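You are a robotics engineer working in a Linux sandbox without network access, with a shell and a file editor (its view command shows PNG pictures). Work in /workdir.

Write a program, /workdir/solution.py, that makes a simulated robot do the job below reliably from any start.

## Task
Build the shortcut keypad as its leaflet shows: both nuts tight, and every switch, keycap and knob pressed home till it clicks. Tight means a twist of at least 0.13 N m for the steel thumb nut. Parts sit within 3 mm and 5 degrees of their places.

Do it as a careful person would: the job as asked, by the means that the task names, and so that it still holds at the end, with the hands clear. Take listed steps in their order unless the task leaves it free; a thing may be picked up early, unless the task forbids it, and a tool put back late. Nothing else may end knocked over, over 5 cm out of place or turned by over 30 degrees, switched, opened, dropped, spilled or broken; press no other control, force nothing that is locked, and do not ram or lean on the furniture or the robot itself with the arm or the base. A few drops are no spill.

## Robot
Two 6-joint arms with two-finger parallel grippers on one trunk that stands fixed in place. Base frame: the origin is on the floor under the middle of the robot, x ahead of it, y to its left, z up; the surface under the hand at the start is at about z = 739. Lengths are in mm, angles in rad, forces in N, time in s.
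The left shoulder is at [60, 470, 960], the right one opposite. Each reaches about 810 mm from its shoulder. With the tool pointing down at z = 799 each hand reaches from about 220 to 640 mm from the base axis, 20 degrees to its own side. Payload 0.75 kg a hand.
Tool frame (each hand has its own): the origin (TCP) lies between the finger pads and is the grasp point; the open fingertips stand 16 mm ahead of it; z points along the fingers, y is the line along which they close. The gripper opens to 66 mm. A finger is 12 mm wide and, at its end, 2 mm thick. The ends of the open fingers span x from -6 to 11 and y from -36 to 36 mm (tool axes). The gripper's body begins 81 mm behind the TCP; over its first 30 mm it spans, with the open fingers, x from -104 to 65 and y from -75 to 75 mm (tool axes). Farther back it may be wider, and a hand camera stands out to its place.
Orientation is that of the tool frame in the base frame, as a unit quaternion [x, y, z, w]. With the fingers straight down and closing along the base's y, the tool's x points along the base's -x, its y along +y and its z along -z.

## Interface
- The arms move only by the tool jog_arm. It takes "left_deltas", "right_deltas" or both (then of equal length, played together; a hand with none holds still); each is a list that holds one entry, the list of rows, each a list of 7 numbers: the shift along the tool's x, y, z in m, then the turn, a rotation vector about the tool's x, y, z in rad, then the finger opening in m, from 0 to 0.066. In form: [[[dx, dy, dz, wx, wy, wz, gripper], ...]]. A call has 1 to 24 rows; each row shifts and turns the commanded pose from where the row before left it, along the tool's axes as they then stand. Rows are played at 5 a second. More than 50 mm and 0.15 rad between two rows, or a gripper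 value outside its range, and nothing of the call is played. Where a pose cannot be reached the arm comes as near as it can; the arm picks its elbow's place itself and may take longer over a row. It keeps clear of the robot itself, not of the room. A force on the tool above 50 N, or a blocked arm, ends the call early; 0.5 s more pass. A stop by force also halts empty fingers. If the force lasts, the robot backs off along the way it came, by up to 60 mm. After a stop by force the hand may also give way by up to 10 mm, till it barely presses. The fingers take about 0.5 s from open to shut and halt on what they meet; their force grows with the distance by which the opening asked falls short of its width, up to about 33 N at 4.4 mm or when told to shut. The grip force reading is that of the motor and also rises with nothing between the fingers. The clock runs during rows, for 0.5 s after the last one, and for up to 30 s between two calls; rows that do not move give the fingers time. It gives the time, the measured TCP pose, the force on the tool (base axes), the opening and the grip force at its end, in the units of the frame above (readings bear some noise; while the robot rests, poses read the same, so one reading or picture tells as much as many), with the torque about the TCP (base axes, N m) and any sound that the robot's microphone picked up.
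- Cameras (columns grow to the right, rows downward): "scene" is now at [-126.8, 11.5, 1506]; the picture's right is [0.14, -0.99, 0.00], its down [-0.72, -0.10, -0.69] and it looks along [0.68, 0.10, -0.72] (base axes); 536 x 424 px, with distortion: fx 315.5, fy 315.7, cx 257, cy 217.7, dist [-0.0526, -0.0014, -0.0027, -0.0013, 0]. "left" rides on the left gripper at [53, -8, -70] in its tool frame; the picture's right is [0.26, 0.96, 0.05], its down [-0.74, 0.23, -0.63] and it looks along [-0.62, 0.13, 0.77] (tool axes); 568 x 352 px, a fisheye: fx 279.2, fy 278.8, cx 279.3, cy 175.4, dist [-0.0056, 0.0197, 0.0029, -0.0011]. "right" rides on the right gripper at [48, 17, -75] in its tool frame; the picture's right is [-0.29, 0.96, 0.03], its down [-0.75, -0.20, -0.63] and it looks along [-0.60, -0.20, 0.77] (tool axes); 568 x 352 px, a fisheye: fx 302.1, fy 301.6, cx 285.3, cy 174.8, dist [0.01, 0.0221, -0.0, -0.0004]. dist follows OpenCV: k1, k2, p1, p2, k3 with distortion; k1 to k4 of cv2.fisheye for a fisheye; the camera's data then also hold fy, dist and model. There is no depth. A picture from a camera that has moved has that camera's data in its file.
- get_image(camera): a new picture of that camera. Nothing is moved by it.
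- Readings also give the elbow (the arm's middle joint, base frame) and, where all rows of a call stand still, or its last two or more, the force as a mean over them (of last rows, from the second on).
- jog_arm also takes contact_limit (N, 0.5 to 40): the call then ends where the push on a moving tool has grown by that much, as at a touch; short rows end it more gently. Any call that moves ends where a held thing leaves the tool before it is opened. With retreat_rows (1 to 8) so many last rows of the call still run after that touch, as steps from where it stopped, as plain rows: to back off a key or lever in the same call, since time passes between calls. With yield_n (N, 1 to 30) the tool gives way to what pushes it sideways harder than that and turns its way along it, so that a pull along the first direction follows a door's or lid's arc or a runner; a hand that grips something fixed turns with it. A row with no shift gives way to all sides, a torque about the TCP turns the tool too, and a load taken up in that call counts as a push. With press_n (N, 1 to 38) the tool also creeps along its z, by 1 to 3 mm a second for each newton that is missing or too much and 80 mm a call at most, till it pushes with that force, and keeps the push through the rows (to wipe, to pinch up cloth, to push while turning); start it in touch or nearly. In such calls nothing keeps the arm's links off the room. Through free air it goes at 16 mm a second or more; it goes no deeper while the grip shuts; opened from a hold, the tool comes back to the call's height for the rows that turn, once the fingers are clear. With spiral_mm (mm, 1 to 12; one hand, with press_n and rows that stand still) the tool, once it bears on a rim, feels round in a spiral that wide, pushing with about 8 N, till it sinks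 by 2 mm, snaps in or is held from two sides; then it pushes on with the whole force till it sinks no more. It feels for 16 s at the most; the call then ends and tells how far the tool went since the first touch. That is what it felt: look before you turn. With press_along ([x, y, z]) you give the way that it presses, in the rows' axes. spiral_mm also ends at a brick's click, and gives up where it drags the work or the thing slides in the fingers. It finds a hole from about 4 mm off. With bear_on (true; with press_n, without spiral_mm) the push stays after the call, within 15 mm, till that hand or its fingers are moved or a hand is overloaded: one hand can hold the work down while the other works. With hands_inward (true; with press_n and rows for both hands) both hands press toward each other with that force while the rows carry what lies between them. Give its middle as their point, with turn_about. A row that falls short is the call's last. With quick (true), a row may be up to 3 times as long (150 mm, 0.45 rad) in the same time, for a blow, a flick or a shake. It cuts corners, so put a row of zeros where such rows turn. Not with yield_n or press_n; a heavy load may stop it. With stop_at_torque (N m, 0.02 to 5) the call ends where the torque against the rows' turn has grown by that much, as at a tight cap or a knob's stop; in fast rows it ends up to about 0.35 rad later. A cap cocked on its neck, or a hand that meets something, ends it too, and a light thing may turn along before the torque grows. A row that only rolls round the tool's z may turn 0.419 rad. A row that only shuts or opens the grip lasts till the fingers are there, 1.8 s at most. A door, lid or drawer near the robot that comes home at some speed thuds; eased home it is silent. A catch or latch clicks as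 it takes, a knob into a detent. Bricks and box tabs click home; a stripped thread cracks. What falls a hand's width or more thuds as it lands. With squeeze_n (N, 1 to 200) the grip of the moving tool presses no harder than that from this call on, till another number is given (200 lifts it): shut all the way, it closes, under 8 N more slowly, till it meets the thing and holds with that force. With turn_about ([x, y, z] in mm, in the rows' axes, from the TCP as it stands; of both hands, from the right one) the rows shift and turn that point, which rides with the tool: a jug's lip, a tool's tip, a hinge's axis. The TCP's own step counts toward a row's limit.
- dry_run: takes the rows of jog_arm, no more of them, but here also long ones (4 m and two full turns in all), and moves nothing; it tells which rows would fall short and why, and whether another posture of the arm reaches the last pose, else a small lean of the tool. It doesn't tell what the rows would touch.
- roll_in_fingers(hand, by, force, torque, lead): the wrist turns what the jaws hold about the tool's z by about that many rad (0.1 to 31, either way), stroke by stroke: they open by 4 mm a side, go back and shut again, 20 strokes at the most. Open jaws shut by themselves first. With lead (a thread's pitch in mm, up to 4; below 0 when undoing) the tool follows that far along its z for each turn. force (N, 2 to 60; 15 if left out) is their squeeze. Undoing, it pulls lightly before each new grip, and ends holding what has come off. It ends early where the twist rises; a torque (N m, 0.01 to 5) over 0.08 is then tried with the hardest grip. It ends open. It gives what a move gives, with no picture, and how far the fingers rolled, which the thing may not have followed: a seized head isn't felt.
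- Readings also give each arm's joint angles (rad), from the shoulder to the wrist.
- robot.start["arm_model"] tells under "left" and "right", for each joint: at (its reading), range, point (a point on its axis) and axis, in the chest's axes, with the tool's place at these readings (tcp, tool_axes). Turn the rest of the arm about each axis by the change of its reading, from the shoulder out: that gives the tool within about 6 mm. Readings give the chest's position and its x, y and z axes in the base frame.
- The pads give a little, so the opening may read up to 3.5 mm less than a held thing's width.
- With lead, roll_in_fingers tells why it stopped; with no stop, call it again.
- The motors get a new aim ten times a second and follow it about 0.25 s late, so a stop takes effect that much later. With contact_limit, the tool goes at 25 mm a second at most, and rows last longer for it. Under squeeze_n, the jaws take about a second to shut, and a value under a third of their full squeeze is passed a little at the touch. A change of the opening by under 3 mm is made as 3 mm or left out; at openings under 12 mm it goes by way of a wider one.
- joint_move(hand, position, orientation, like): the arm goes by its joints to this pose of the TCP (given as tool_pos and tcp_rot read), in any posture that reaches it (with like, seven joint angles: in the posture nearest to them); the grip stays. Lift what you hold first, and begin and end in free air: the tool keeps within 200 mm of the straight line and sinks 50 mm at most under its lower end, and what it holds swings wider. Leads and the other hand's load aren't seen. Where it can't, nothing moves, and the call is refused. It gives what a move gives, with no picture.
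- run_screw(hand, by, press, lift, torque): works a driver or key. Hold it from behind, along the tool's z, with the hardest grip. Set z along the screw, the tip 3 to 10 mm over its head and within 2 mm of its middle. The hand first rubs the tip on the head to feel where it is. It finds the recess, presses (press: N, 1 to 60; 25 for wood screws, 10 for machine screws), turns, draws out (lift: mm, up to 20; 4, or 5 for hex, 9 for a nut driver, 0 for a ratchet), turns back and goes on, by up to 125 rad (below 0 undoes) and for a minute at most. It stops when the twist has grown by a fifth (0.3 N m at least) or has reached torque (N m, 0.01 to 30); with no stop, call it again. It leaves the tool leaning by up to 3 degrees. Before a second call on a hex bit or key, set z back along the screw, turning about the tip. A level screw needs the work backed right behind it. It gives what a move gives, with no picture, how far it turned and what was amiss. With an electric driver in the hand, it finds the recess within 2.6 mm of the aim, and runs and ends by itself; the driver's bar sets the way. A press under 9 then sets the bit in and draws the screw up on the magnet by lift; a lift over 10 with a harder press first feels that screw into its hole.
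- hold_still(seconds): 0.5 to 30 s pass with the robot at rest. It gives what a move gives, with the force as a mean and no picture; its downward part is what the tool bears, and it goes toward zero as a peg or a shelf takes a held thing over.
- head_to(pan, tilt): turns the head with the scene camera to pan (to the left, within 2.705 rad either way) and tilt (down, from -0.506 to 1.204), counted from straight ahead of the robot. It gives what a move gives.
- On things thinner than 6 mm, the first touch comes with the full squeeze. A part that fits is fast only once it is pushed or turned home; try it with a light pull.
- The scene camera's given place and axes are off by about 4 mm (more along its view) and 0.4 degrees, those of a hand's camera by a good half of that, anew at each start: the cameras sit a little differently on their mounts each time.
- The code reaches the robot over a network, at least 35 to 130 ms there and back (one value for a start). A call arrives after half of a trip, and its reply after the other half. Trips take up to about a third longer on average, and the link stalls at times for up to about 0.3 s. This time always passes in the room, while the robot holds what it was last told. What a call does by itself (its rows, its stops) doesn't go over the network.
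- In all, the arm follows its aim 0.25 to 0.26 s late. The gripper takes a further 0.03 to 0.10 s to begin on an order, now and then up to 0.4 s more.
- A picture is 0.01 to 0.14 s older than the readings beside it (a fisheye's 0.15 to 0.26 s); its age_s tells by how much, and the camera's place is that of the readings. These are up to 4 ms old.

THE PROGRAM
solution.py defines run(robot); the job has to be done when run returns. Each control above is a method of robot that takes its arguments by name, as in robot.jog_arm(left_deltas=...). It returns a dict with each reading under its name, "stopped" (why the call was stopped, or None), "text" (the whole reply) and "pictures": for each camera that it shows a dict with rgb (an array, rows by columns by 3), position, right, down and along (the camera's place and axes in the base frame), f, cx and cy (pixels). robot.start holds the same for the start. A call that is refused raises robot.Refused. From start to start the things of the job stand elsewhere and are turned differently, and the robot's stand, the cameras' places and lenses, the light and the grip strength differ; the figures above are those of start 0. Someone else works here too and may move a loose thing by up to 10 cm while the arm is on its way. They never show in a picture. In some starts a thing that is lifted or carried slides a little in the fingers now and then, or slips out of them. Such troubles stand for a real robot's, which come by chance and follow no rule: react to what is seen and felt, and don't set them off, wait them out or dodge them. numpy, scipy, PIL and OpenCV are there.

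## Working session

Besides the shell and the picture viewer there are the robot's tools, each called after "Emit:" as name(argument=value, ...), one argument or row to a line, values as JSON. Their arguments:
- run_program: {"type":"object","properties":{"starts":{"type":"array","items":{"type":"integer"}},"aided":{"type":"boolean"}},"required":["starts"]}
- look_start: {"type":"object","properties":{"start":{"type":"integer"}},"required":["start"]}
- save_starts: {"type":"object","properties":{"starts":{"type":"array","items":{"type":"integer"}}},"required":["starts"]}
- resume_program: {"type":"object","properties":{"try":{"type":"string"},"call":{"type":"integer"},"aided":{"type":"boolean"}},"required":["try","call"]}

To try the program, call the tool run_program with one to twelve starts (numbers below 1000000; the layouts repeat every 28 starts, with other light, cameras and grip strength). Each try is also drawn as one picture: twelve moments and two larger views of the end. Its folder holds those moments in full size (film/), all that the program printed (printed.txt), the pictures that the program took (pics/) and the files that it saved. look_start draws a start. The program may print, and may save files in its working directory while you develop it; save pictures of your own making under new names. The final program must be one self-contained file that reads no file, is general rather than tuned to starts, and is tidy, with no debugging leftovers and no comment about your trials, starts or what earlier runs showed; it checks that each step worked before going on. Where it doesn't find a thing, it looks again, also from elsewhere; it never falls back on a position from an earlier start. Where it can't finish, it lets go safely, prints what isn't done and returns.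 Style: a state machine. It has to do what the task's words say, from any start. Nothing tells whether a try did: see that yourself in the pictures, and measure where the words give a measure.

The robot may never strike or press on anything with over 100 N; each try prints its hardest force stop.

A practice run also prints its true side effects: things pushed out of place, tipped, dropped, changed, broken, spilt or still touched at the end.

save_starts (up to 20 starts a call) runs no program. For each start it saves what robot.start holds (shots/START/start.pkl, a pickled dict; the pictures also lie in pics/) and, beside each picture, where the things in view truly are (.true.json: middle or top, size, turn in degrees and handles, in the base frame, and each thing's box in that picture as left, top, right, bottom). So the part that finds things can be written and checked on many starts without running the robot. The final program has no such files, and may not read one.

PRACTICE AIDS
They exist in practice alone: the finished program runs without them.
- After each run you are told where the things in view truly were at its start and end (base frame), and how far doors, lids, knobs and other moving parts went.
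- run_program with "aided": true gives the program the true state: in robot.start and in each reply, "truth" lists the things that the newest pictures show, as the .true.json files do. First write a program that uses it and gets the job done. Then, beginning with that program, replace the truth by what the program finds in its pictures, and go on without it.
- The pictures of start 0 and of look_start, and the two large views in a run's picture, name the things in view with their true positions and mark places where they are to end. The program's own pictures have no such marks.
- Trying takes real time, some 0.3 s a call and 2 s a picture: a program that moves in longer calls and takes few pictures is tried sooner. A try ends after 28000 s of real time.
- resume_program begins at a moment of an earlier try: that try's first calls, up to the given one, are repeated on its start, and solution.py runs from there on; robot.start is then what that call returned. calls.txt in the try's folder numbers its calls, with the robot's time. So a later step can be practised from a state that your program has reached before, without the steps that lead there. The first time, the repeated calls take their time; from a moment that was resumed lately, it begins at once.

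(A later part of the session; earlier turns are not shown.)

```bash
cd /workdir && cat src/a_geometry.py src/b_arm.py
```

```text
"""Builds the shortcut keypad from its leaflet with two soft arms and their cameras.

Lengths are in mm, angles in rad, poses are 4 x 4 matrices in the base frame.
"""
import enum
import itertools

import cv2
import numpy as np
from scipy.linalg import block_diag
from scipy.optimize import linear_sum_assignment
from scipy.spatial.transform import Rotation

# ---------------------------------------------------------------- geometry

UP = np.array([0.0, 0.0, 1.0])
TOOL_DOWN = np.diag([-1.0, 1.0, -1.0])


def rot(vector):
    return cv2.Rodrigues(np.asarray(vector, float))[0]


def rot_z(angle):
    return rot([0.0, 0.0, angle])


def rotvec(matrix):
    axis = 0.5 * np.array([matrix[2, 1] - matrix[1, 2], matrix[0, 2] - matrix[2, 0], matrix[1, 0] - matrix[0, 1]])
    sine, cosine = norm(axis), 0.5 * (np.trace(matrix[:3, :3]) - 1)
    if cosine < -0.99:
        return Rotation.from_matrix(matrix[:3, :3]).as_rotvec()
    return axis * (np.arctan2(sine, cosine) / sine if sine > 1e-12 else 1.0)


def pose(rotation=None, position=(0, 0, 0)):
    result = np.eye(4)
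    if rotation is not None:
        result[:3, :3] = rotation
    result[:3, 3] = position
    return result


def small_pose(six):
    return pose(rot(six[3:]), six[:3])


def pose_vector(frame):
    return np.r_[frame[:3, 3], rotvec(frame)]


def inverse(frame):
    return pose(frame[:3, :3].T, -frame[:3, :3].T @ frame[:3, 3])


def apply(frame, points):
    return np.asarray(points, float) @ frame[:3, :3].T + frame[:3, 3]


def shifted(frame, shift):
    return pose(frame[:3, :3], frame[:3, 3] + shift)


def raised(frame, height):
    return shifted(frame, UP * height)


def resized(frame, factor):
    return pose(frame[:3, :3], frame[:3, 3] * factor)


def turned(frame, count):
    """The pose and its equals after each of so many parts of a full turn about its z."""
    return [frame @ pose(rot_z(2 * np.pi * i / count)) for i in range(count)]


def norm(vectors):
    return np.linalg.norm(vectors, axis=-1)


def unit(vectors):
    return vectors / np.maximum(norm(vectors), 1e-12)[..., None]


def wrap(angle, period=2 * np.pi):
    return (angle + period / 2) % period - period / 2


def heading(vector):
    return np.arctan2(vector[1], vector[0])


def yaw_of(frame):
    return heading(frame[:3, 0])


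def tilt_of(frame):
    return np.arccos(np.clip(frame[2, 2], -1, 1))


def level(position, yaw):
    return pose(rot_z(yaw), position)


def hand(yaw, lean=0.0):
    """The tool's rotation when its camera faces along yaw and its fingers lean that way from straight down."""
    return rot_z(yaw) @ rot([0.0, -lean, 0.0]) @ TOOL_DOWN


def placed(rotation, own_point, point):
    """The pose with this rotation that puts a point of its own on the given one."""
    return pose(rotation, point - rotation @ np.asarray(own_point, float))


def swing_between(first, second):
    return unit(np.cross(first, second)) * np.arccos(np.clip(first @ second, -1, 1))


def spaced(limit, step):
    return np.arange(-round(limit / step), round(limit / step) + 1) * step


def cheapest(options):
    """The option whose first entry, its cost, is least."""
    return min(options, key=lambda option: option[0])


def derivative(function, steps):
    """The value of a function of a change, at no change, and its Jacobian there."""
    value = function(np.zeros(len(steps)))
    return value, np.stack([(function(step) - value) / step.sum() for step in np.diag(steps)], -1)


# ---------------------------------------------------------------- estimation

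class Estimate:
    """One Kalman filter for the parts' scale, the arms' errors and the things' poses."""

    def __init__(self):
        self.covariance = np.zeros((0, 0))
        self.owners = []
        self.scale = 0.97
        self.block = self.add(self, [0.04])

    def add(self, owner, sigmas):
        self.covariance = block_diag(self.covariance, np.diag(np.square(sigmas)))
        self.owners.append(owner)
        return np.arange(len(self.covariance) - len(sigmas), len(self.covariance))

    def correct(self, change):
        self.scale *= 1 + change[0]

    def loosen(self, block, sigmas, kept=1.0):
        """Keeps only a share of what ties these values to the rest, and adds doubt to them."""
        self.covariance[block] *= kept
        self.covariance[:, block] *= kept
        self.covariance[block, block] += np.square(sigmas)

    def spread(self, jacobian):
        return jacobian @ self.covariance @ jacobian.T

    def update(self, jacobian, missing, before, after):
        """Brings a function of the state to a measured value, as its covariance shrinks from before to after."""
        gain = np.linalg.solve(before, jacobian @ self.covariance).T
        self.covariance -= gain @ (before - after) @ gain.T
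        self.covariance = (self.covariance + self.covariance.T) / 2
        for _ in range(2):
            change = gain @ missing()
            for owner in self.owners:
                owner.correct(change[owner.block])


# ---------------------------------------------------------------- arms

JOINTS = [0, 1, 3, 4, 5, 6]
UPPER_ARM, FOREARM = 305.9, 300.0
WRIST = 200.0          # from the wrist's centre to the TCP
REACH = 594.0          # from the shoulder to the wrist's centre, with the elbow still bent
ROLL = 2.5             # how far the last joint is turned either way
WIDE = 66.0
PINCH = np.array([3.8, 0.0, 15.7])     # midway between the fingertips, in the tool's frame


class Trouble(Exception):
    """A step did not work out; the state machine decides how to go on."""


class Chain:
    """The kinematics of one arm."""

    def __init__(self, model, chest):
        self.zero = np.array(model["at"])[JOINTS]
        self.limits = np.array(model["range"])[JOINTS]
        self.points = np.array(model["point"])[JOINTS] + chest
        self.axes = unit(np.array(model["axis"])[JOINTS])
        self.tool = pose(Rotation.from_matrix(np.array(model["tool_axes"]).T).as_matrix(), model["tcp"] + chest)
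        self.shoulder = self.points[1]
        self.sign = np.sign(self.shoulder[1])
        self.reach = REACH

    def forward(self, joints):
        """The tool's pose and its Jacobian."""
        turn, shift = np.eye(3), np.zeros(3)
        axes, points = np.empty((6, 3)), np.empty((6, 3))
        for i in range(6):
            axes[i], points[i] = turn @ self.axes[i], turn @ self.points[i] + shift
            turn = turn @ rot(self.axes[i] * (joints[i] - self.zero[i]))
            shift = points[i] - turn @ self.points[i]
        tool = pose(turn, shift) @ self.tool
        return tool, np.vstack([np.cross(axes, tool[:3, 3] - points).T, axes.T])

    def solve(self, target, joints):
        """The joint angles for a pose, starting from the given ones."""
        weights = np.array([1, 1, 1, WRIST, WRIST, WRIST])
        for _ in range(40):
            tool, jacobian = self.forward(joints)
            error = weights * np.r_[target[:3, 3] - tool[:3, 3], rotvec(target[:3, :3] @ tool[:3, :3].T)]
            if np.abs(error).max() < 0.01:
                break
            jacobian = jacobian * weights[:, None]
            step = np.linalg.solve(jacobian.T @ jacobian + 4 * np.eye(6), jacobian.T @ error)
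            joints = joints + step * min(1.0, 0.4 / np.abs(step).max())
        return joints

    def to_wrist(self, tool):
        return tool[:3, 3] - WRIST * tool[:3, 2] - self.shoulder

    def unfold(self, tool):
        """A pose's swing from straight down, the bearing of its wrist, and its yaw counted from that bearing."""
        swing, bearing = swing_between(-UP, tool[:3, 2]), heading(self.to_wrist(tool))
        return swing, bearing, wrap(heading(-rot(-swing) @ tool[:3, 0]) - bearing)

    def between(self, start, end, step, ease=False):
        """Poses along the straight line, turning the way round that the wrist allows."""
        ends = []
        for tool in (start, end):
            swing, bearing, roll = self.unfold(tool)
            ends.append(np.r_[tool[:3, 3], swing, bearing + roll])
        change = ends[1] - ends[0]
        length, left, stride = max(norm(change[:3]), 250 * norm(change[3:]), 1e-6), [0.0], 1.5 if ease else step
        while left[-1] + 1.2 * min(stride, step) < length:
            left.append(left[-1] + min(stride, step))
            stride *= 2.4
        return [pose(rot(at[3:6]) @ hand(at[6]), at[:3]) for at in ends[1] - np.outer(left[::-1], change / length)]

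    def pulled_in(self, tool):
        """The pose, shifted level toward the shoulder if it is too far out."""
        wrist = self.to_wrist(tool)
        excess = norm(wrist[:2]) - np.sqrt((self.reach + 3) ** 2 - wrist[2] ** 2)
        return shifted(tool, -unit(wrist * [1, 1, 0]) * max(excess, 0))

    def strain(self, tool):
        """How awkward a pose is for the arm: 0 at ease, infinite out of reach."""
        wrist = self.to_wrist(tool)
        length, bearing = norm(wrist), heading(wrist)
        if length > self.reach or norm(wrist[:2]) < 150 or abs(bearing) > 1.7:
            return np.inf
        dip = np.arccos((FOREARM ** 2 + length ** 2 - UPPER_ARM ** 2) / (2 * FOREARM * length)) - np.arcsin(wrist[2] / length)
        on_forearm = (rot_z(bearing) @ rot([0, dip, 0])).T @ tool[:3, :3]
        twist, roll = heading(-on_forearm[:0:-1, 2]), heading(-on_forearm[0])
        if not 0.35 < np.arccos(on_forearm[0, 2]) < 2.05 or abs(twist) > 1.4 or abs(roll) > 2.8:
            return np.inf
        return (max(0.0, length + 45 - self.reach) / 60) ** 2 + 0.02 * abs(roll)


class Arm:
    """One arm, steered by its true pose. Its joints stick, so the command has to lead them by their slack."""

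    SLACK = np.array([2.6, 5.1, 4.2, 1.3, 3.1, 2.4]) * 1e-3
    DROOP = np.array([0.0, 27.6, 9.7, 75.0, 41.0, 0.0]) * 1e-3
    STIFFNESS = np.array([43, 265, 227, 78, 37, 10.4]) * 1e3       # N mm a radian
    TRIMMING = [1, 3, 4, 5]        # the joints that make small corrections
    FOLDING = np.array([0, -0.5, 1, 0, -0.5, 0])       # how they go with the elbow when the wrist comes nearer
    OFFSET, SAG, DRIFT, MOUNT = np.arange(24).reshape(4, 6)
    DOUBT = np.r_[np.array([20, 20, 20, 50, 35, 45, 0, 10, 6, 45, 22, 0, 0.6, 0.6, 0.8, 1.5, 1.2, 1.2]) * 1e-3,
                  2.0, 2.0, 3.0, 0.004, 0.004, 0.004]

    def __init__(self, robot, side, estimate):
        self.robot, self.side, self.estimate = robot, side, estimate
        self.chain = Chain(robot.start["arm_model"][side], np.round(robot.start["chest position"]))
        self.errors = np.zeros(24)
        self.block = estimate.add(self, self.DOUBT)
        self.clicks, self.partner = 0, None
        self.note(robot.start)
        self.bracket = inverse(self.read_pose) @ camera_pose(robot.start["pictures"][side])
        self.believe(self.joints - 0.75 * self.droop(self.joints))
        self.last_seen_from = self.joints
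        self.opening = WIDE

    def correct(self, change):
        self.errors = self.errors + change
        self.chain.reach = REACH - 60 * self.errors[2]

    def note(self, reply):
        side = self.side
        self.reply = reply
        self.read_pose = pose(Rotation.from_quat(reply[side + "_tcp_rot"]).as_matrix(), reply[side + "_tool_pos"])
        self.joints = self.chain.solve(self.read_pose, np.array(reply[side + "_joint angles"])[JOINTS])
        self.gap = reply[side + "_finger_gap"]
        self.twist = -self.read_pose[:3, 2] @ reply[side + "_torque"]
        self.clicks += any(sound in str(reply.get("heard")) for sound in ("snap", "click"))

    def note_picture(self, picture):
        """The small errors that depend on the posture fade as the arm moves on."""
        self.joints = self.chain.solve(camera_pose(picture) @ inverse(self.bracket), self.joints)
        kept = np.exp(-0.005 - norm(self.joints - self.last_seen_from) / 0.8)
        self.errors[self.DRIFT] *= kept
        self.estimate.loosen(self.block[self.DRIFT], self.DOUBT[self.DRIFT] * np.sqrt(1 - kept ** 2), kept)
        self.last_seen_from = self.joints

    def levers(self, joints):
        """How much the hand's weight bears on each joint."""
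        tool, motion = self.chain.forward(joints)
        return -(motion[2] - 0.74 * WRIST * np.cross(motion[3:].T, tool[:3, 2])[:, 2]) / 500

    def joint_error(self, joints):
        return self.errors[self.OFFSET] + self.errors[self.DRIFT] + self.errors[self.SAG] * self.levers(joints)

    def true_forward(self, joints):
        return self.chain.forward(joints + self.joint_error(joints))

    @property
    def tool(self):
        return self.true_forward(self.joints)[0]

    @property
    def mount(self):
        return self.bracket @ small_pose(self.errors[self.MOUNT])

    def droop(self, joints):
        return self.DROOP * self.levers(joints)

    def aim_for(self, joints, lead):
        """The aim that draws the joints to these angles; lead is 1 or -1 for a joint that has to move that way."""
        droop = self.droop(joints)
        return joints - droop + np.clip(lead, -1, 1) * (self.SLACK + 0.56 * np.abs(droop))

    def believe(self, aim, learning=0.2):
        """The robot doesn't tell its commanded pose; this sets where it is taken to be."""
        self.aim, self.command, self.learning = aim, self.chain.forward(aim)[0], learning

    def rows_to(self, aim, opening):
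        """The rows that bring the command to these joint angles."""
        step = pose_vector(inverse(self.command) @ self.chain.forward(aim)[0]) * (aim is not self.aim)
        if norm(step[:3]) > 48 or norm(step[3:]) > 0.145:
            return self.rows_to((self.aim + aim) / 2, opening) + self.rows_to(aim, opening)
        step = np.r_[step[:3].round(1), step[3:].round(4)]
        self.command, self.aim, self.opening = self.command @ small_pose(step), aim, float(np.clip(opening, 0, WIDE))
        return [[*(step[:3] / 1000).tolist(), *step[3:].tolist(), self.opening / 1000]]

    def jog(self, rows, partner_rows=None):
        """After a stop, or where a row fell short, the robot has set its command anew."""
        moving = {self: rows, self.partner: partner_rows}
        reply = self.robot.jog_arm(**{arm.side + "_deltas": [own] for arm, own in moving.items() if own})
        for arm, own in moving.items():
            arm.note(reply)
            if reply["stopped"] or own and "out of reach" in reply["text"]:
                arm.believe(arm.joints - 0.5 * arm.droop(arm.joints), 1.0)
        if reply["stopped"]:
            raise Trouble(f"the {self.side} arm was stopped: {reply['stopped']}")

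    def play(self, aims, opening=None):
        opening, aims = self.opening if opening is None else opening, list(aims)
        while aims:
            rows = []
            while aims and len(rows) <= 20:
                rows += self.rows_to(aims.pop(0), opening)
            self.jog(rows)

    @property
    def roll_left(self):
        """How far the tool can still roll clockwise."""
        return ROLL + self.chain.sign * self.joints[5]

    def roll(self, angle):
        """Rolls the tool about its z, which the last joint does alone."""
        count = max(1, int(np.ceil(abs(angle) / 0.41)))
        turn = round(angle / count, 4)
        self.believe(self.chain.solve(self.command @ pose(rot_z(count * turn)),
                                      self.aim - np.eye(6)[5] * self.chain.sign * count * turn), self.learning)
        self.jog([[0, 0, 0, 0, 0, turn, self.opening / 1000]] * count)

    def aims_along(self, tools):
        """The aims that lead the tool through these poses, and the joint angles that it should end at."""
        joints, aims, lead = self.joints, [], np.zeros(6)
        for tool in tools:
            true = self.chain.solve(self.chain.pulled_in(tool), joints + self.joint_error(joints))
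            last, joints = joints, true - self.joint_error(true)
            lead = np.clip(lead + (joints - last) / 0.002, -1, 1)
            aims.append(self.aim_for(joints, lead))
        return aims + aims[-1:], joints

    def move(self, *targets, step=30.0, opening=None, free=True):
        """Goes through the poses on straight lines. In free air, what the joints end up short by is learnt."""
        aims, joints = self.aims_along(tool for start, end in zip((self.tool, *targets), targets)
                                       for tool in self.chain.between(start, end, step, end is targets[-1]))
        self.play(aims, opening)
        if free:
            self.believe(self.aim + self.learning * np.clip(self.joints - joints, -0.03, 0.03))

    def miss(self, target, point):
        """How far a point of the tool is from where the target pose has it, and the turn about z that is missing."""
        tool = self.tool
        return np.r_[apply(target, point) - apply(tool, point), rotvec(target[:3, :3] @ tool[:3, :3].T)[2]]

    def motion(self, point):
        """The Jacobian of a point of the tool."""
        tool, motion = self.true_forward(self.joints)
        motion[:3] += np.cross(motion[3:].T, tool[:3, :3] @ point).T
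        return motion

    def trim(self, point):
        """The joint steps that make up for each part of a miss."""
        steps = np.zeros((6, 4))
        steps[self.TRIMMING] = np.linalg.inv(self.motion(point)[[0, 1, 2, 5]][:, self.TRIMMING])
        return steps

    def settle(self, target, point=PINCH, aside=0.7, height=1.0, tries=6):
        """Trims the pose with as few joints as will do."""
        for _ in range(tries):
            if norm(swing_between(self.tool[:3, 2], target[:3, 2])) > 0.03:
                self.move(target, step=6)
            miss = self.miss(target, point)
            if norm(miss[:2]) < aside and abs(miss[2]) < height:
                return True
            miss[2] *= abs(miss[2]) > 0.7 * height
            step = self.trim(point) @ miss
            step[1] *= miss[2] != 0
            wanted = self.joints + step
            self.play([self.aim_for(wanted, step / [1, 5e-4, 1, 2e-3, 2e-3, 2e-3])] * 2)
            error = self.joints - wanted
            self.believe(self.aim + 0.3 * error * (np.abs(step) > 5e-4) + error[2] * self.FOLDING)
        return False

    def bearing_down(self, target, point, force):
        """The aim with which a point of the tool, at its place in the target pose, pushes straight down."""
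        joints = self.joints + self.trim(point) @ self.miss(target, point)
        torques = -self.motion(point)[2] * force
        return self.aim_for(joints, torques / 200) + torques / self.STIFFNESS

    def press(self, point, *forces):
        self.play([self.bearing_down(self.tool, point, force) for force in (*forces, forces[-1])])

    def peck(self, target, point, lift):
        """Lifts a point of the tool over its place in the target pose and lets it sink through there, barely pushing."""
        joints = self.joints + self.trim(point) @ self.miss(raised(target, lift), point)
        above = self.aim_for(joints, (joints - self.joints) / 0.002)
        heights = [*np.arange(lift - 1, -3, -1.0), -3, -3]
        self.play([above, above] + [self.bearing_down(raised(target, z), point, 0.5 + 0.5 * (z < -1.5)) for z in heights])

    def feel_about(self, target, point, depth, zigzag, sweep, roll=0.0):
        """Bears lightly on a rim and moves the wrist to and fro, so that a point of the tool finds its hole."""
        trim = self.trim(point)
        joints = self.joints + trim @ self.miss(target, point)
        middle = self.aim_for(joints, np.eye(6)[1]) + [0, -trim[1, 2] * depth, 0.001 * depth, 0, 0, 0]
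        strokes = [middle + [0, 0, 0, sweep * along, zigzag * (-1) ** i, roll * along]
                   for i, along in enumerate(np.linspace(-1, 1, 9))]
        self.play([*np.repeat([middle, *strokes], 2, 0), middle])

    def grip(self, opening):
        self.play([self.aim], opening)
        return self.gap


def camera_pose(picture):
    axes = np.stack([picture["right"], picture["down"], picture["along"]], 1)
    return pose(Rotation.from_matrix(axes).as_matrix(), picture["position"])
```

```bash
cd /workdir && cat src/c_shapes.py src/d_parts.py src/e_vision.py src/e_vision2.py
```

```text
# ---------------------------------------------------------------- shapes

class Shape:
    """Points along a thing's edges, with the two faces that meet there, and the convex solids that can hide them."""

    def __init__(self, points, tangents, faces, solids=()):
        self.points, self.tangents, self.faces, self.solids = points, tangents, faces, list(solids)

    def moved(self, frame):
        turn, shift = frame[:3, :3].T, frame[:3, 3]
        return Shape(self.points @ turn + shift, self.tangents @ turn, self.faces @ turn,
                     [planes @ np.linalg.inv(frame) for planes in self.solids])

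    def at(self, *position):
        return self.moved(pose(position=position))

    def crossings(self, points, eye, margin):
        """For each solid: whether the line from each point to the eye passes through it, and by which face and where it leaves."""
        for planes in self.solids:
            here = points @ planes[:, :3].T + planes[:, 3] - margin
            rise = planes[:, :3] @ eye + planes[:, 3] - margin - here
            crossing = -here / np.where(np.abs(rise) < 1e-9, 1e-9, rise)
            exits = np.where(rise > -1e-9, crossing, 1)
            share = exits.min(1)
            yield np.where(rise <= -1e-9, crossing, 0).max(1, initial=0) < share, planes[exits.argmin(1), :3], share

    def hides(self, points, eye):
        return sum(hit for hit, _, _ in self.crossings(points, eye, -0.08)) + np.zeros(len(points)) > 0

    def facing(self, eye):
        return np.einsum("nfk,nk->nf", self.faces, unit(eye - self.points))

    def outline_from(self, eye, lowest):
        return self.part((self.facing(eye).prod(1) < 0) & (self.points[:, 2] > lowest))

    def behind(self, other):
        return Shape(self.points, self.tangents, self.faces, self.solids + other.solids)

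    def part(self, kept):
        return Shape(self.points[kept], self.tangents[kept], self.faces[kept])

    def seen_from(self, eye):
        """The points and tangents of the outlines and creases that show from there."""
        facing = self.facing(eye)
        crease = np.einsum("nk,nk->n", self.faces[:, 0], self.faces[:, 1])
        shown = (facing.max(1) > 0) & ((facing.min(1) <= 0) | (crease > 0.999) | (crease < 0.75) & (facing.min(1) > 0.15))
        shown[shown] = ~self.hides(self.points[shown], eye)
        return self.points[shown], self.tangents[shown]


def union(*shapes):
    return Shape(*(np.concatenate([getattr(shape, name) for shape in shapes]) for name in ("points", "tangents", "faces")),
                 [solid for shape in shapes for solid in shape.solids])


def edges(starts, ends, faces, step, solids=()):
    counts = np.maximum(1, np.round(norm(ends - starts) / step)).astype(int)
    edge = np.repeat(np.arange(len(counts)), counts)
    share = np.concatenate([(np.arange(count) + 0.5) / count for count in counts])[:, None]
    return Shape(starts[edge] + share * (ends - starts)[edge], unit(ends - starts)[edge], faces[edge], solids)


def solid(*rings, step=1.2):
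    """The convex solid over outlines that are stacked from the bottom up."""
    rings = np.array(rings, float)
    onward = np.roll(rings, -1, 1)
    sides = unit(np.cross(onward[1:] - rings[1:] + onward[:-1] - rings[:-1], rings[1:] - rings[:-1]))
    lid = np.broadcast_to(UP, sides[:1].shape)
    stack = np.concatenate([-lid, sides, lid])
    faces = np.concatenate([np.stack([stack[:-1], stack[1:]], 2), np.stack([np.roll(sides, 1, 1), sides], 2)])
    planes = np.concatenate([sides, -(sides * rings[:-1]).sum(2, keepdims=True)], 2).reshape(-1, 4)
    planes = np.vstack([planes, [0, 0, -1, rings[0, 0, 2]], [0, 0, 1, -rings[-1, 0, 2]]])
    return edges(np.concatenate([rings, rings[:-1]]).reshape(-1, 3), np.concatenate([onward, rings[1:]]).reshape(-1, 3),
                 faces.reshape(-1, 2, 3), step, [planes])


def mark(ring, step=1.2):
    """The rim of a hole or of a print on a top face."""
    return edges(ring, np.roll(ring, -1, 0), np.broadcast_to(UP, (len(ring), 2, 3)), step)


def oblong(length, width, z, x=0.0, y=0.0):
    return np.array([[1, -1, 0], [1, 1, 0], [-1, 1, 0], [-1, -1, 0]]) * [length / 2, width / 2, 0] + [x, y, z]


def square(width, z, x=0.0, y=0.0):
    return oblong(width, width, z, x, y)


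def circle(diameter, z, x=0.0, y=0.0, corners=12):
    angles = np.arange(corners) * 2 * np.pi / corners
    return np.stack([np.cos(angles), np.sin(angles), 0 * angles], 1) * diameter / 2 / np.cos(np.pi / corners) + [x, y, z]


def cylinder(diameter, bottom, top, x=0.0, y=0.0, corners=12, step=2.5):
    return solid(circle(diameter, bottom, x, y, corners), circle(diameter, top, x, y, corners), step=step)


# ---------------------------------------------------------------- the kit, at its nominal size

STUDS = np.array([[x, 12.0] for x in (-100, 100)])
SHAFTS = np.array([[x, 16.0] for x in (-36, 36)])
KEYS = np.array([[x, -16.0] for x in range(-72, 73, 24)])
FEET, PLATE_TOP = 0.9, 24.6


def base_shape():
    rounding = ((3.5, 0), (1.3, 0.65), (0, 1.75), (0, 12.25), (1.3, 13.35), (3.5, 14))
    return union(solid(*(oblong(235.6 - inset, 67.6 - inset, z) for inset, z in rounding), step=4),
                 mark(oblong(235.6, 67.6, 12.25), 6), mark(oblong(200, 5.2, 34, y=7), 8).moved(pose(rot([np.pi / 2, 0, 0]))),
                 *(union(cylinder(12, 14, 18, *at, step=5), cylinder(3.4, 18, 29.7, *at, 9, 6)) for at in STUDS),
                 *(cylinder(5.9, 14, 18, x, y, 9, 5) for x in (-84, -12, 12, 84) for y in (-25, 25)))


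def circuit_board_shape():
    encoder = union(solid(square(10.8, 1.6), square(10.8, 6.2), step=4), cylinder(8.8, 6.2, 9.3, corners=9, step=4),
                    cylinder(4.8, 9.3, 20.9, corners=9, step=3))
    return union(solid(oblong(224, 58.1, 0.4), oblong(224, 58.1, 1.6), step=4), *(encoder.at(*at, 0) for at in SHAFTS),
                 *(mark(circle(3.7, 1.6, *at, 8), 3) for at in (*KEYS, *STUDS)))


def plate_holes():
    return union(*(mark(square(13.8, 5, *at), 3.5) for at in KEYS), *(mark(square(12.8, 5, *at), 3.5) for at in SHAFTS))


def plate_shape():
    return union(solid(oblong(224, 58.1, 0), oblong(224, 58.1, 5), step=5), plate_holes(),
                 *(mark(circle(3.7, 5, *at, 8), 3) for at in STUDS))


def switch_shape():
    return union(solid(square(13.7, 3.9), square(13.7, 7.8), step=1.6), solid(square(15.65, 7.8), square(11.9, 14.3)),
                 solid(square(5.6, 14.3), square(5.6, 17.6)), mark(circle(2.4, 17.6, corners=8)))


def keycap_shape():
    return union(solid(square(18, 0), square(17.6, 3), square(15.45, 9.7)), solid(square(6, -0.05), square(6, 1)))


def nut_shape():
    return union(cylinder(14.85, 0, 9.9, corners=32), cylinder(3.9, -0.05, 9.95, corners=16))


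def knob_shape():
    return union(solid(circle(17.1, 0, corners=32), circle(16.2, 15, corners=32), step=1.5), cylinder(5.5, -0.05, 1))


class Lie:
    """A way for a part to rest: its pose over the level frame under it, and how it can be held then."""

    def __init__(self, kind, tip):
        self.kind, self.tip = kind, tip
        points = kind.shape.points @ rot([0, tip, 0]).T
        low, high = points.min(0), points.max(0)
        self.pose = pose(rot([0, tip, 0]), [-(low[0] + high[0]) / 2, 0, -low[2]]) if tip else pose()
        self.shape = kind.shape.moved(self.pose)
        on_side = 0 < tip < 3
        self.symmetry = 1 if on_side else kind.symmetry
        self.holds = turned(pose(position=0.3 * (high - low) * UP), 1 + on_side) if tip else kind.holds
        yaws = [0] if self.symmetry == ROUND else np.arange(0, 2 * np.pi / self.symmetry - 0.01, np.pi / 16)
        self.yaw_ranges = np.array_split(yaws, 1 + on_side)


class Kind:
    """A kind of part. Rim and home are its heights over the bench where it first meets its seat, and when it is fitted."""

    def __init__(self, name, shape, width, holds, symmetry, places, rim, home, tips=()):
        self.name, self.shape, self.width, self.holds, self.symmetry = name, shape, width, holds, symmetry
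        self.places, self.rim, self.home = places, rim, home
        self.lies = [Lie(self, tip) for tip in (0, *tips)]


def holds(height, places=((0, 0),), turns=1):
    return [hold for at in places for hold in turned(pose(position=[*at, height]), turns)]


ROUND = 12
CIRCUIT_BOARD = Kind("circuit board", circuit_board_shape(), 10.8, holds(2.9, SHAFTS, 4), 1, [(0, 0)], 29.7, 18.0)
PLATE = Kind("switch plate", plate_shape(), 58.1, holds(-0.5, [(0, 0), (-30, 0), (30, 0)], 2), 1, [(0, 0)], 29.7, 19.6)
NUT = Kind("thumb nut", nut_shape(), 15.0, holds(3.0, [(-2.8, 0)]), ROUND, STUDS, 29.7, PLATE_TOP, [1.57])
SWITCH = Kind("switch", switch_shape(), 15.0, holds(9.3), 4, KEYS, 21.6, 17.1, [1.38, 1.8])
KEYCAP = Kind("keycap", keycap_shape(), 18.0, holds(3.0), 4, KEYS, 35.0, 30.5, [1.87, np.pi])
KNOB = Kind("knob", knob_shape(), 16.6, holds(7.0), ROUND, SHAFTS, 38.0, 26.3, [1.6, np.pi])
BOARDS, SMALL_PARTS = (CIRCUIT_BOARD, PLATE), (NUT, SWITCH, KEYCAP, KNOB)


def finger_pair(gap, sections):
    """Two mirrored solids over cross sections (z, x from, x to, y from, y to), y counted from the pad."""
    return union(*(solid(*(oblong(x1 - x0, y1 - y0, z, (x0 + x1) / 2, side * (gap + y0 + y1) / 2)
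                           for z, x0, x1, y0, y1 in sections), step=1.5) for side in (-1, 1)))


FINGERTIP = ((-14, -11.4, 14.8, 2.7, 14.3), (15.7, -1.1, 8.8, 0, 1.6))
FINGER_SHANK = ((-62, -28, 25, 6, 36), (-14, -11.4, 14.8, 2.7, 14.3))
FINGER_ROOT = ((-75, -30, 21, 12, 42), (-46, -20, 21, 12, 40), (-34, -15, 18, 12, 33))


def hand_points(opening):
    """Points on the outside of a hand, in the tool's frame."""
    fingers = [finger_pair(opening, sections).points[::every] for sections, every in ((FINGERTIP, 2), (FINGER_SHANK, 8))]
    body = [oblong(56, 150, -68), oblong(56, 150, -100), oblong(14, 58, -66, 59), oblong(14, 58, -95, 59),
            oblong(24, 44, -100, -92), oblong(24, 44, -140, -92), square(70, -235), oblong(56, 50, -68)]
    return np.vstack(fingers + body)


LEAFLET_SLOPE = 1.07
LEAFLET_HEIGHT = 0.71                  # as the next two, in widths of the leaflet
DRAWING_PLACE, DRAWING_SCALE = np.array([0.3167, 0.105, 0.0]), 0.001247


def leaflet_shape(width):
    """The sheet and its darker pictures, about the middle of its lower edge."""
    slanted = np.array([[-0.146, 0.005, 0], [0.126, -0.054, 0], [0.146, -0.003, 0], [-0.119, 0.054, 0]])
    outlines = (oblong(1, LEAFLET_HEIGHT, 0, y=LEAFLET_HEIGHT / 2), slanted + [-0.321, 0.515, 0],
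                slanted * [1, 1.12, 1] + [-0.002, 0.117, 0], slanted * [0.94, 0.82, 1] + [-0.002, 0.543, 0],
                oblong(235.6, 67.6, 0) * DRAWING_SCALE + DRAWING_PLACE)
    return union(*(mark(outline * width, 8) for outline in outlines))


def drawing_shape():
    """The leaflet's drawing of the keypad from above."""
    return union(mark(oblong(235.6, 67.6, 0), 5), *(mark(square(16.5, 0, *at), 5) for at in KEYS),
                 *(mark(circle(17, 0, *at), 5) for at in SHAFTS))


# ---------------------------------------------------------------- vision

class View:
    """A picture, with the pose of its camera and the pixels that the hand leaves clear."""

    def __init__(self, picture, arm=None):
        self.lens, self.arm = picture, arm
        self.image = cv2.GaussianBlur(picture["rgb"].astype(np.float32), (0, 0), 0.7)
        self.clear = np.ones(self.image.shape[:2], np.uint8)
        if arm:
            self.joints, self.gap = arm.joints, arm.gap
            self.clear = cv2.circle(0 * self.clear, (round(picture["cx"]), round(picture["cy"])),
                                    round(1.08 * picture["f"]), 1, -1)

    @property
    def camera(self):
        return self.arm.true_forward(self.joints)[0] @ self.arm.mount if self.arm else camera_pose(self.lens)

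    def pixels(self, points):
        """Where points in the camera's frame show."""
        lens, k = self.lens, self.lens["dist"]
        x, y, z = np.moveaxis(points, -1, 0)
        if lens["model"] == "fisheye":
            radius = np.hypot(x, y) + 1e-12
            angle = np.minimum(np.arctan2(radius, z), 1.7)
            gain = angle * np.polyval([*k[3::-1], 1], angle ** 2) / radius
            u, v = x * gain, y * gain
        else:
            x, y = x / z, y / z
            r2 = x * x + y * y
            gain = np.polyval([k[4], k[1], k[0], 1], r2)
            u = x * gain + 2 * k[2] * x * y + k[3] * (r2 + 2 * x * x)
            v = y * gain + 2 * k[3] * x * y + k[2] * (r2 + 2 * y * y)
        return np.stack([lens["f"] * u + lens["cx"], lens["fy"] * v + lens["cy"]], -1)

    def colours(self, pixels):
        return cv2.remap(self.image, pixels.astype(np.float32), None, cv2.INTER_LINEAR)

    def shows(self, pixels):
        return cv2.remap(self.clear, pixels.astype(np.float32), None, cv2.INTER_NEAREST)

    def cover(self, points, margin=2):
        """Marks what lies behind the convex hull of points in the camera's frame as hidden."""
        hull = cv2.convexHull(self.pixels(points).round().astype(np.int32))
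        cv2.fillConvexPoly(self.clear, hull, 0)
        cv2.polylines(self.clear, [hull], True, 0, 2 * margin - 1)

    def flatten(self, plane, half, cell):
        """The picture, and what of it is clear, laid on the xy plane of a pose in the camera's frame."""
        y, x = np.mgrid[-half[1]:half[1] + 1, -half[0]:half[0] + 1] * cell
        pixels = self.pixels(apply(plane, np.stack([x, y, 0 * x], -1)))
        return self.colours(pixels), self.shows(pixels)


def gradient_products(image):
    dx, dy = cv2.Sobel(image, -1, 1, 0) / 8, cv2.Sobel(image, -1, 0, 1) / 8
    return (np.einsum("ijk,ijk->ij", a, b) for a, b in ((dx, dx), (dy, dy), (dx, dy)))


def edge_directions(image, clear, faint=5.0):
    """At each pixel the doubled angle of the colour gradient, as a vector that is 1 long on a plain edge."""
    xx, yy, xy = gradient_products(image)
    weight = cv2.erode(clear, np.ones((3, 3))) / (xx + yy + faint ** 2)
    return cv2.GaussianBlur(np.dstack([xx - yy, 2 * xy]) * weight[..., None], (0, 0), 0.8)


def edge_template(shape, eye, height, cell):
    """A shape's visible edges as they fall on the level plane at that height: their cells and doubled angles."""
    points, tangents = shape.seen_from(eye)
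    flat, onward = ((eye + (p - eye) * (height - eye[2]) / (p[:, 2:] - eye[2]))[:, :2] for p in (points, points + tangents))
    angle = 2 * heading((onward - flat).T)
    return np.round(flat / cell).astype(int), -np.stack([np.cos(angle), np.sin(angle)], 1)


def search(view, shape, guess, radius, cell, yaws, sizes=(1.0,)):
    """The pose near the guess, both in the camera's frame, at which the shape's edges match best, and the score."""
    eye, height = inverse(guess)[:3, 3], np.median(shape.points[:, 2])
    changes = [level((eye[2] - height) * (1 - 1 / size) * unit(eye) / unit(eye)[2], yaw) for size in sizes for yaw in yaws]
    templates = [edge_template(shape.moved(change), eye, height, cell) for change in changes]
    half = np.max([np.abs(cells).max(0) for cells, _ in templates], 0)
    steps = (np.divide(radius, cell) + 1).astype(int)
    directions = edge_directions(*view.flatten(guess @ pose(position=UP * height), half + steps, cell))
    best = (-1.0, guess)
    for change, (cells, angles) in zip(changes, templates):
        template = np.zeros((*(2 * half[::-1] + 1), 2), np.float32)
        np.add.at(template, tuple((cells + half).T[::-1]), angles / len(cells))
        _, score, _, place = cv2.minMaxLoc(cv2.matchTemplate(directions, template, cv2.TM_CCORR))
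        if score > best[0]:
            best = (score, guess @ shifted(change, np.r_[np.subtract(place, steps) * cell, 0]))
    return best


def nearest_edges(view, pixels, along, reach):
    """For each pixel the best edge across its line: the shift to it, how plain it is, and whether all is in view."""
    across = along[:, ::-1] * [1, -1]
    shifts = np.arange(-reach - 1, reach + 1.01, 0.5)
    line = pixels[:, None] + shifts[:, None] * across[:, None]
    profile = sum(view.colours(line + side * along[:, None]) for side in (-1, 0, 1)) / 3
    slope, shifts = norm(profile[:, 2:] - profile[:, :-2]), shifts[2:-2]
    before, here, after = slope[:, :-2], slope[:, 1:-1], slope[:, 2:]
    merit = ((here >= before) & (here > after)) * np.sqrt(here) * np.exp(-0.6 * (shifts / reach) ** 2)
    best = (np.arange(len(pixels)), merit.argmax(1))
    fraction = 0.25 * (before - after)[best] / np.minimum((before - 2 * here + after)[best], -1e-6)
    plain = (merit[best] > 0) * here[best] ** 2 / (here[best] ** 2 + 6.0 ** 2)
    return across, shifts[best[1]] + fraction * (plain > 0), plain, view.shows(line).min(1) > 0


class Fit:
    """A shape's pose in the camera's frame, drawn onto the picture's edges against a prior."""

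    STEPS = np.array([0.01, 0.01, 0.01, 1e-4, 1e-4, 1e-4])

    def __init__(self, view, shape, start, prior, covariance, reaches=(5, 3, 2, 2)):
        stiffness = np.linalg.inv(covariance)
        self.change, self.covariance = pose_vector(inverse(prior) @ start), covariance
        self.pose, self.support, self.in_view = start, 0.0, 0.0
        for reach in reaches:
            points, tangents = shape.seen_from(inverse(self.pose)[:3, 3])
            pixels = view.pixels(apply(self.pose, points))
            along = unit(view.pixels(apply(self.pose, points + 0.2 * tangents)) - pixels)
            across, shifts, plain, shown = nearest_edges(view, pixels, along, reach)
            self.in_view = shown.mean()
            if shown.sum() < 10:
                self.support = 0.0
                return
            worth = plain * shown * min(1.0, 40 / shown.sum()) / 0.5 ** 2

            def misses(step):
                moved = view.pixels(apply(prior @ small_pose(self.change + step), points))
                return ((moved - pixels) * across).sum(1) - shifts

            for _ in range(3):
                miss, jacobian = derivative(misses, self.STEPS)
                weighted = jacobian.T * worth / (1 + (miss / (0.3 * reach)) ** 2) ** 2
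                self.covariance = np.linalg.inv(weighted @ jacobian + stiffness)
                self.change = self.change - self.covariance @ (weighted @ miss + stiffness @ self.change)
            self.pose = prior @ small_pose(self.change)
        self.points, self.hits = points[shown], (plain * np.exp(-0.5 * (misses(0) / 0.7) ** 2))[shown]
        self.support = self.hits.mean()


def unexplained(view, shape, frame, spot):
    """The share of the contrast round a spot that a shape's shaded faces leave unexplained, all in the camera's frame."""
    window, cell, half = pose(rot(swing_between(UP, unit(spot))), spot), 0.55, 30
    image, clear = view.flatten(window, (half, half), cell)
    y, x = np.mgrid[-half:half + 1, -half:half + 1] * cell
    beyond = apply(inverse(frame), 1.5 * apply(window, np.dstack([x, y, 0 * x]))).reshape(-1, 3)
    hits, normals, shares = map(np.array, zip(*shape.crossings(beyond, inverse(frame)[:3, 3], 0.0)))
    foremost = hits & (hits * shares == (hits * shares).max(0))
    shading = np.dstack([hits, normals, np.abs(normals).max(-1) > 0.999]) * foremost[..., None]
    shading = cv2.GaussianBlur(np.hstack(shading).reshape(*x.shape, -1), (0, 0), norm(spot) / view.lens["f"] / cell)
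    covered = shading[..., ::5].sum(-1)
    ground = np.dstack([1 + 0 * x, x / half, y / half, cv2.GaussianBlur(covered, (0, 0), 5)]) * (1 - covered[..., None])
    used = (clear > 0) & (np.hypot(x, y) < half * cell)
    if used.sum() < 500:
        return 1.0
    terms, colours = np.dstack([shading, ground])[used], np.sqrt(image[used])
    weights = np.linalg.solve(terms.T @ terms + 1e-3 * np.eye(terms.shape[1]), terms.T @ colours)
    return ((colours - terms @ weights).var(0).sum() + 0.01) / (colours.var(0).sum() + 0.01)


def follow(views, shape, frame, scale, radius, yaws, doubt, noise=1.3, sizes=(1.0,)):
    """Finds a shape in the first picture and refines its pose in the others. Gives the pose and each picture's fit."""
    covariance, fits = np.diag(np.square(doubt)), []
    for view in views:
        expected = resized(inverse(view.camera) @ frame, 1 / scale)
        cell = max(0.6, norm(expected[:3, 3]) / view.lens["f"], norm(shape.points).max() / 120)
        start = search(view, shape, expected, radius, cell, yaws, sizes)[1]
        fit = Fit(view, shape, start, expected if fits else start, covariance, (3, 2, 2))
        if fit.support > 0.3 or not fits:
            frame, covariance = view.camera @ resized(fit.pose, scale), fit.covariance + np.diag([noise ** 2] * 3 + [0] * 3)
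        radius, yaws, sizes = 4 * noise, [0], [1]
        fits.append(fit)
    return frame, fits


# ---------------------------------------------------------------- the first look, with the head's camera

BENCH = 739.0      # about the height of the bench


def find_boards(picture, bench=BENCH):
    """Rough poses of the circuit board, the base and the plate; the first two may be off by a half turn."""
    view, poses = View(picture), []
    (red, green, blue), brightness = np.moveaxis(view.image, -1, 0), view.image.max(-1) + 5
    wood = np.median(view.flatten(inverse(view.camera) @ pose(position=[420, 0, bench]), (15, 30), 10)[0], (0, 1))
    purple = np.clip((np.minimum(red, blue) - green) / brightness * 6 - 0.3, 0, 1)
    grey = np.clip(np.minimum(3.6 - 4 * brightness / wood.max(), 1.5 - 2.5 * np.abs(red - blue) / np.ptp(wood)), 0, 1)
    pitted = np.clip(3.6 - 4 * brightness / cv2.morphologyEx(brightness, cv2.MORPH_CLOSE, np.ones((1, 9))), 0, 1)
    for likeness, shape, height, turn in ((purple, mark(oblong(224, 58.1, 0), 4), 10, np.pi),
                                          (grey, mark(oblong(233, 67, 9), 4), 0, np.pi),
                                          (pitted, plate_holes(), 12, 2 * np.pi)):
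        view.image = np.dstack([40 * likeness] * 3)
        guess = inverse(view.camera) @ pose(position=[440, 0, bench + height])
        _, seen = search(view, shape, guess, (220, 400), 3.2, np.arange(0, turn, 0.045), (0.93, 0.98))
        view.cover(apply(seen, shape.points), 3)
        poses.append(scaled_to_height(view.camera, seen, bench + height)[0])
    return poses


def scaled_to_height(camera, seen, height):
    """The pose and size that look like the seen one, with the origin at that height."""
    size = (height - camera[2, 3]) / (camera[2, :3] @ seen[:3, 3])
    return camera @ resized(seen, size), size


def find_leaflet(picture, bench, width=440):
    """The pose and width of the leaflet, which leans back behind the work."""
    view, shape = View(picture), leaflet_shape(width)
    guesses = [level([600, 0, bench], yaw - np.pi / 2) @ pose(rot([LEAFLET_SLOPE, 0, 0])) for yaw in spaced(0.36, 0.06)]
    _, seen = max((search(view, shape, inverse(view.camera) @ guess, (300, 140), 6, [0], 1 + spaced(0.2, 0.025))
                       for guess in guesses), key=lambda found: found[0])
    fit = Fit(view, shape, seen, seen, np.diag(np.square([10, 10, 30, 0.01, 0.04, 0.03])))
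    frame, size = scaled_to_height(view.camera, fit.pose, bench)
    return frame, width * size
```

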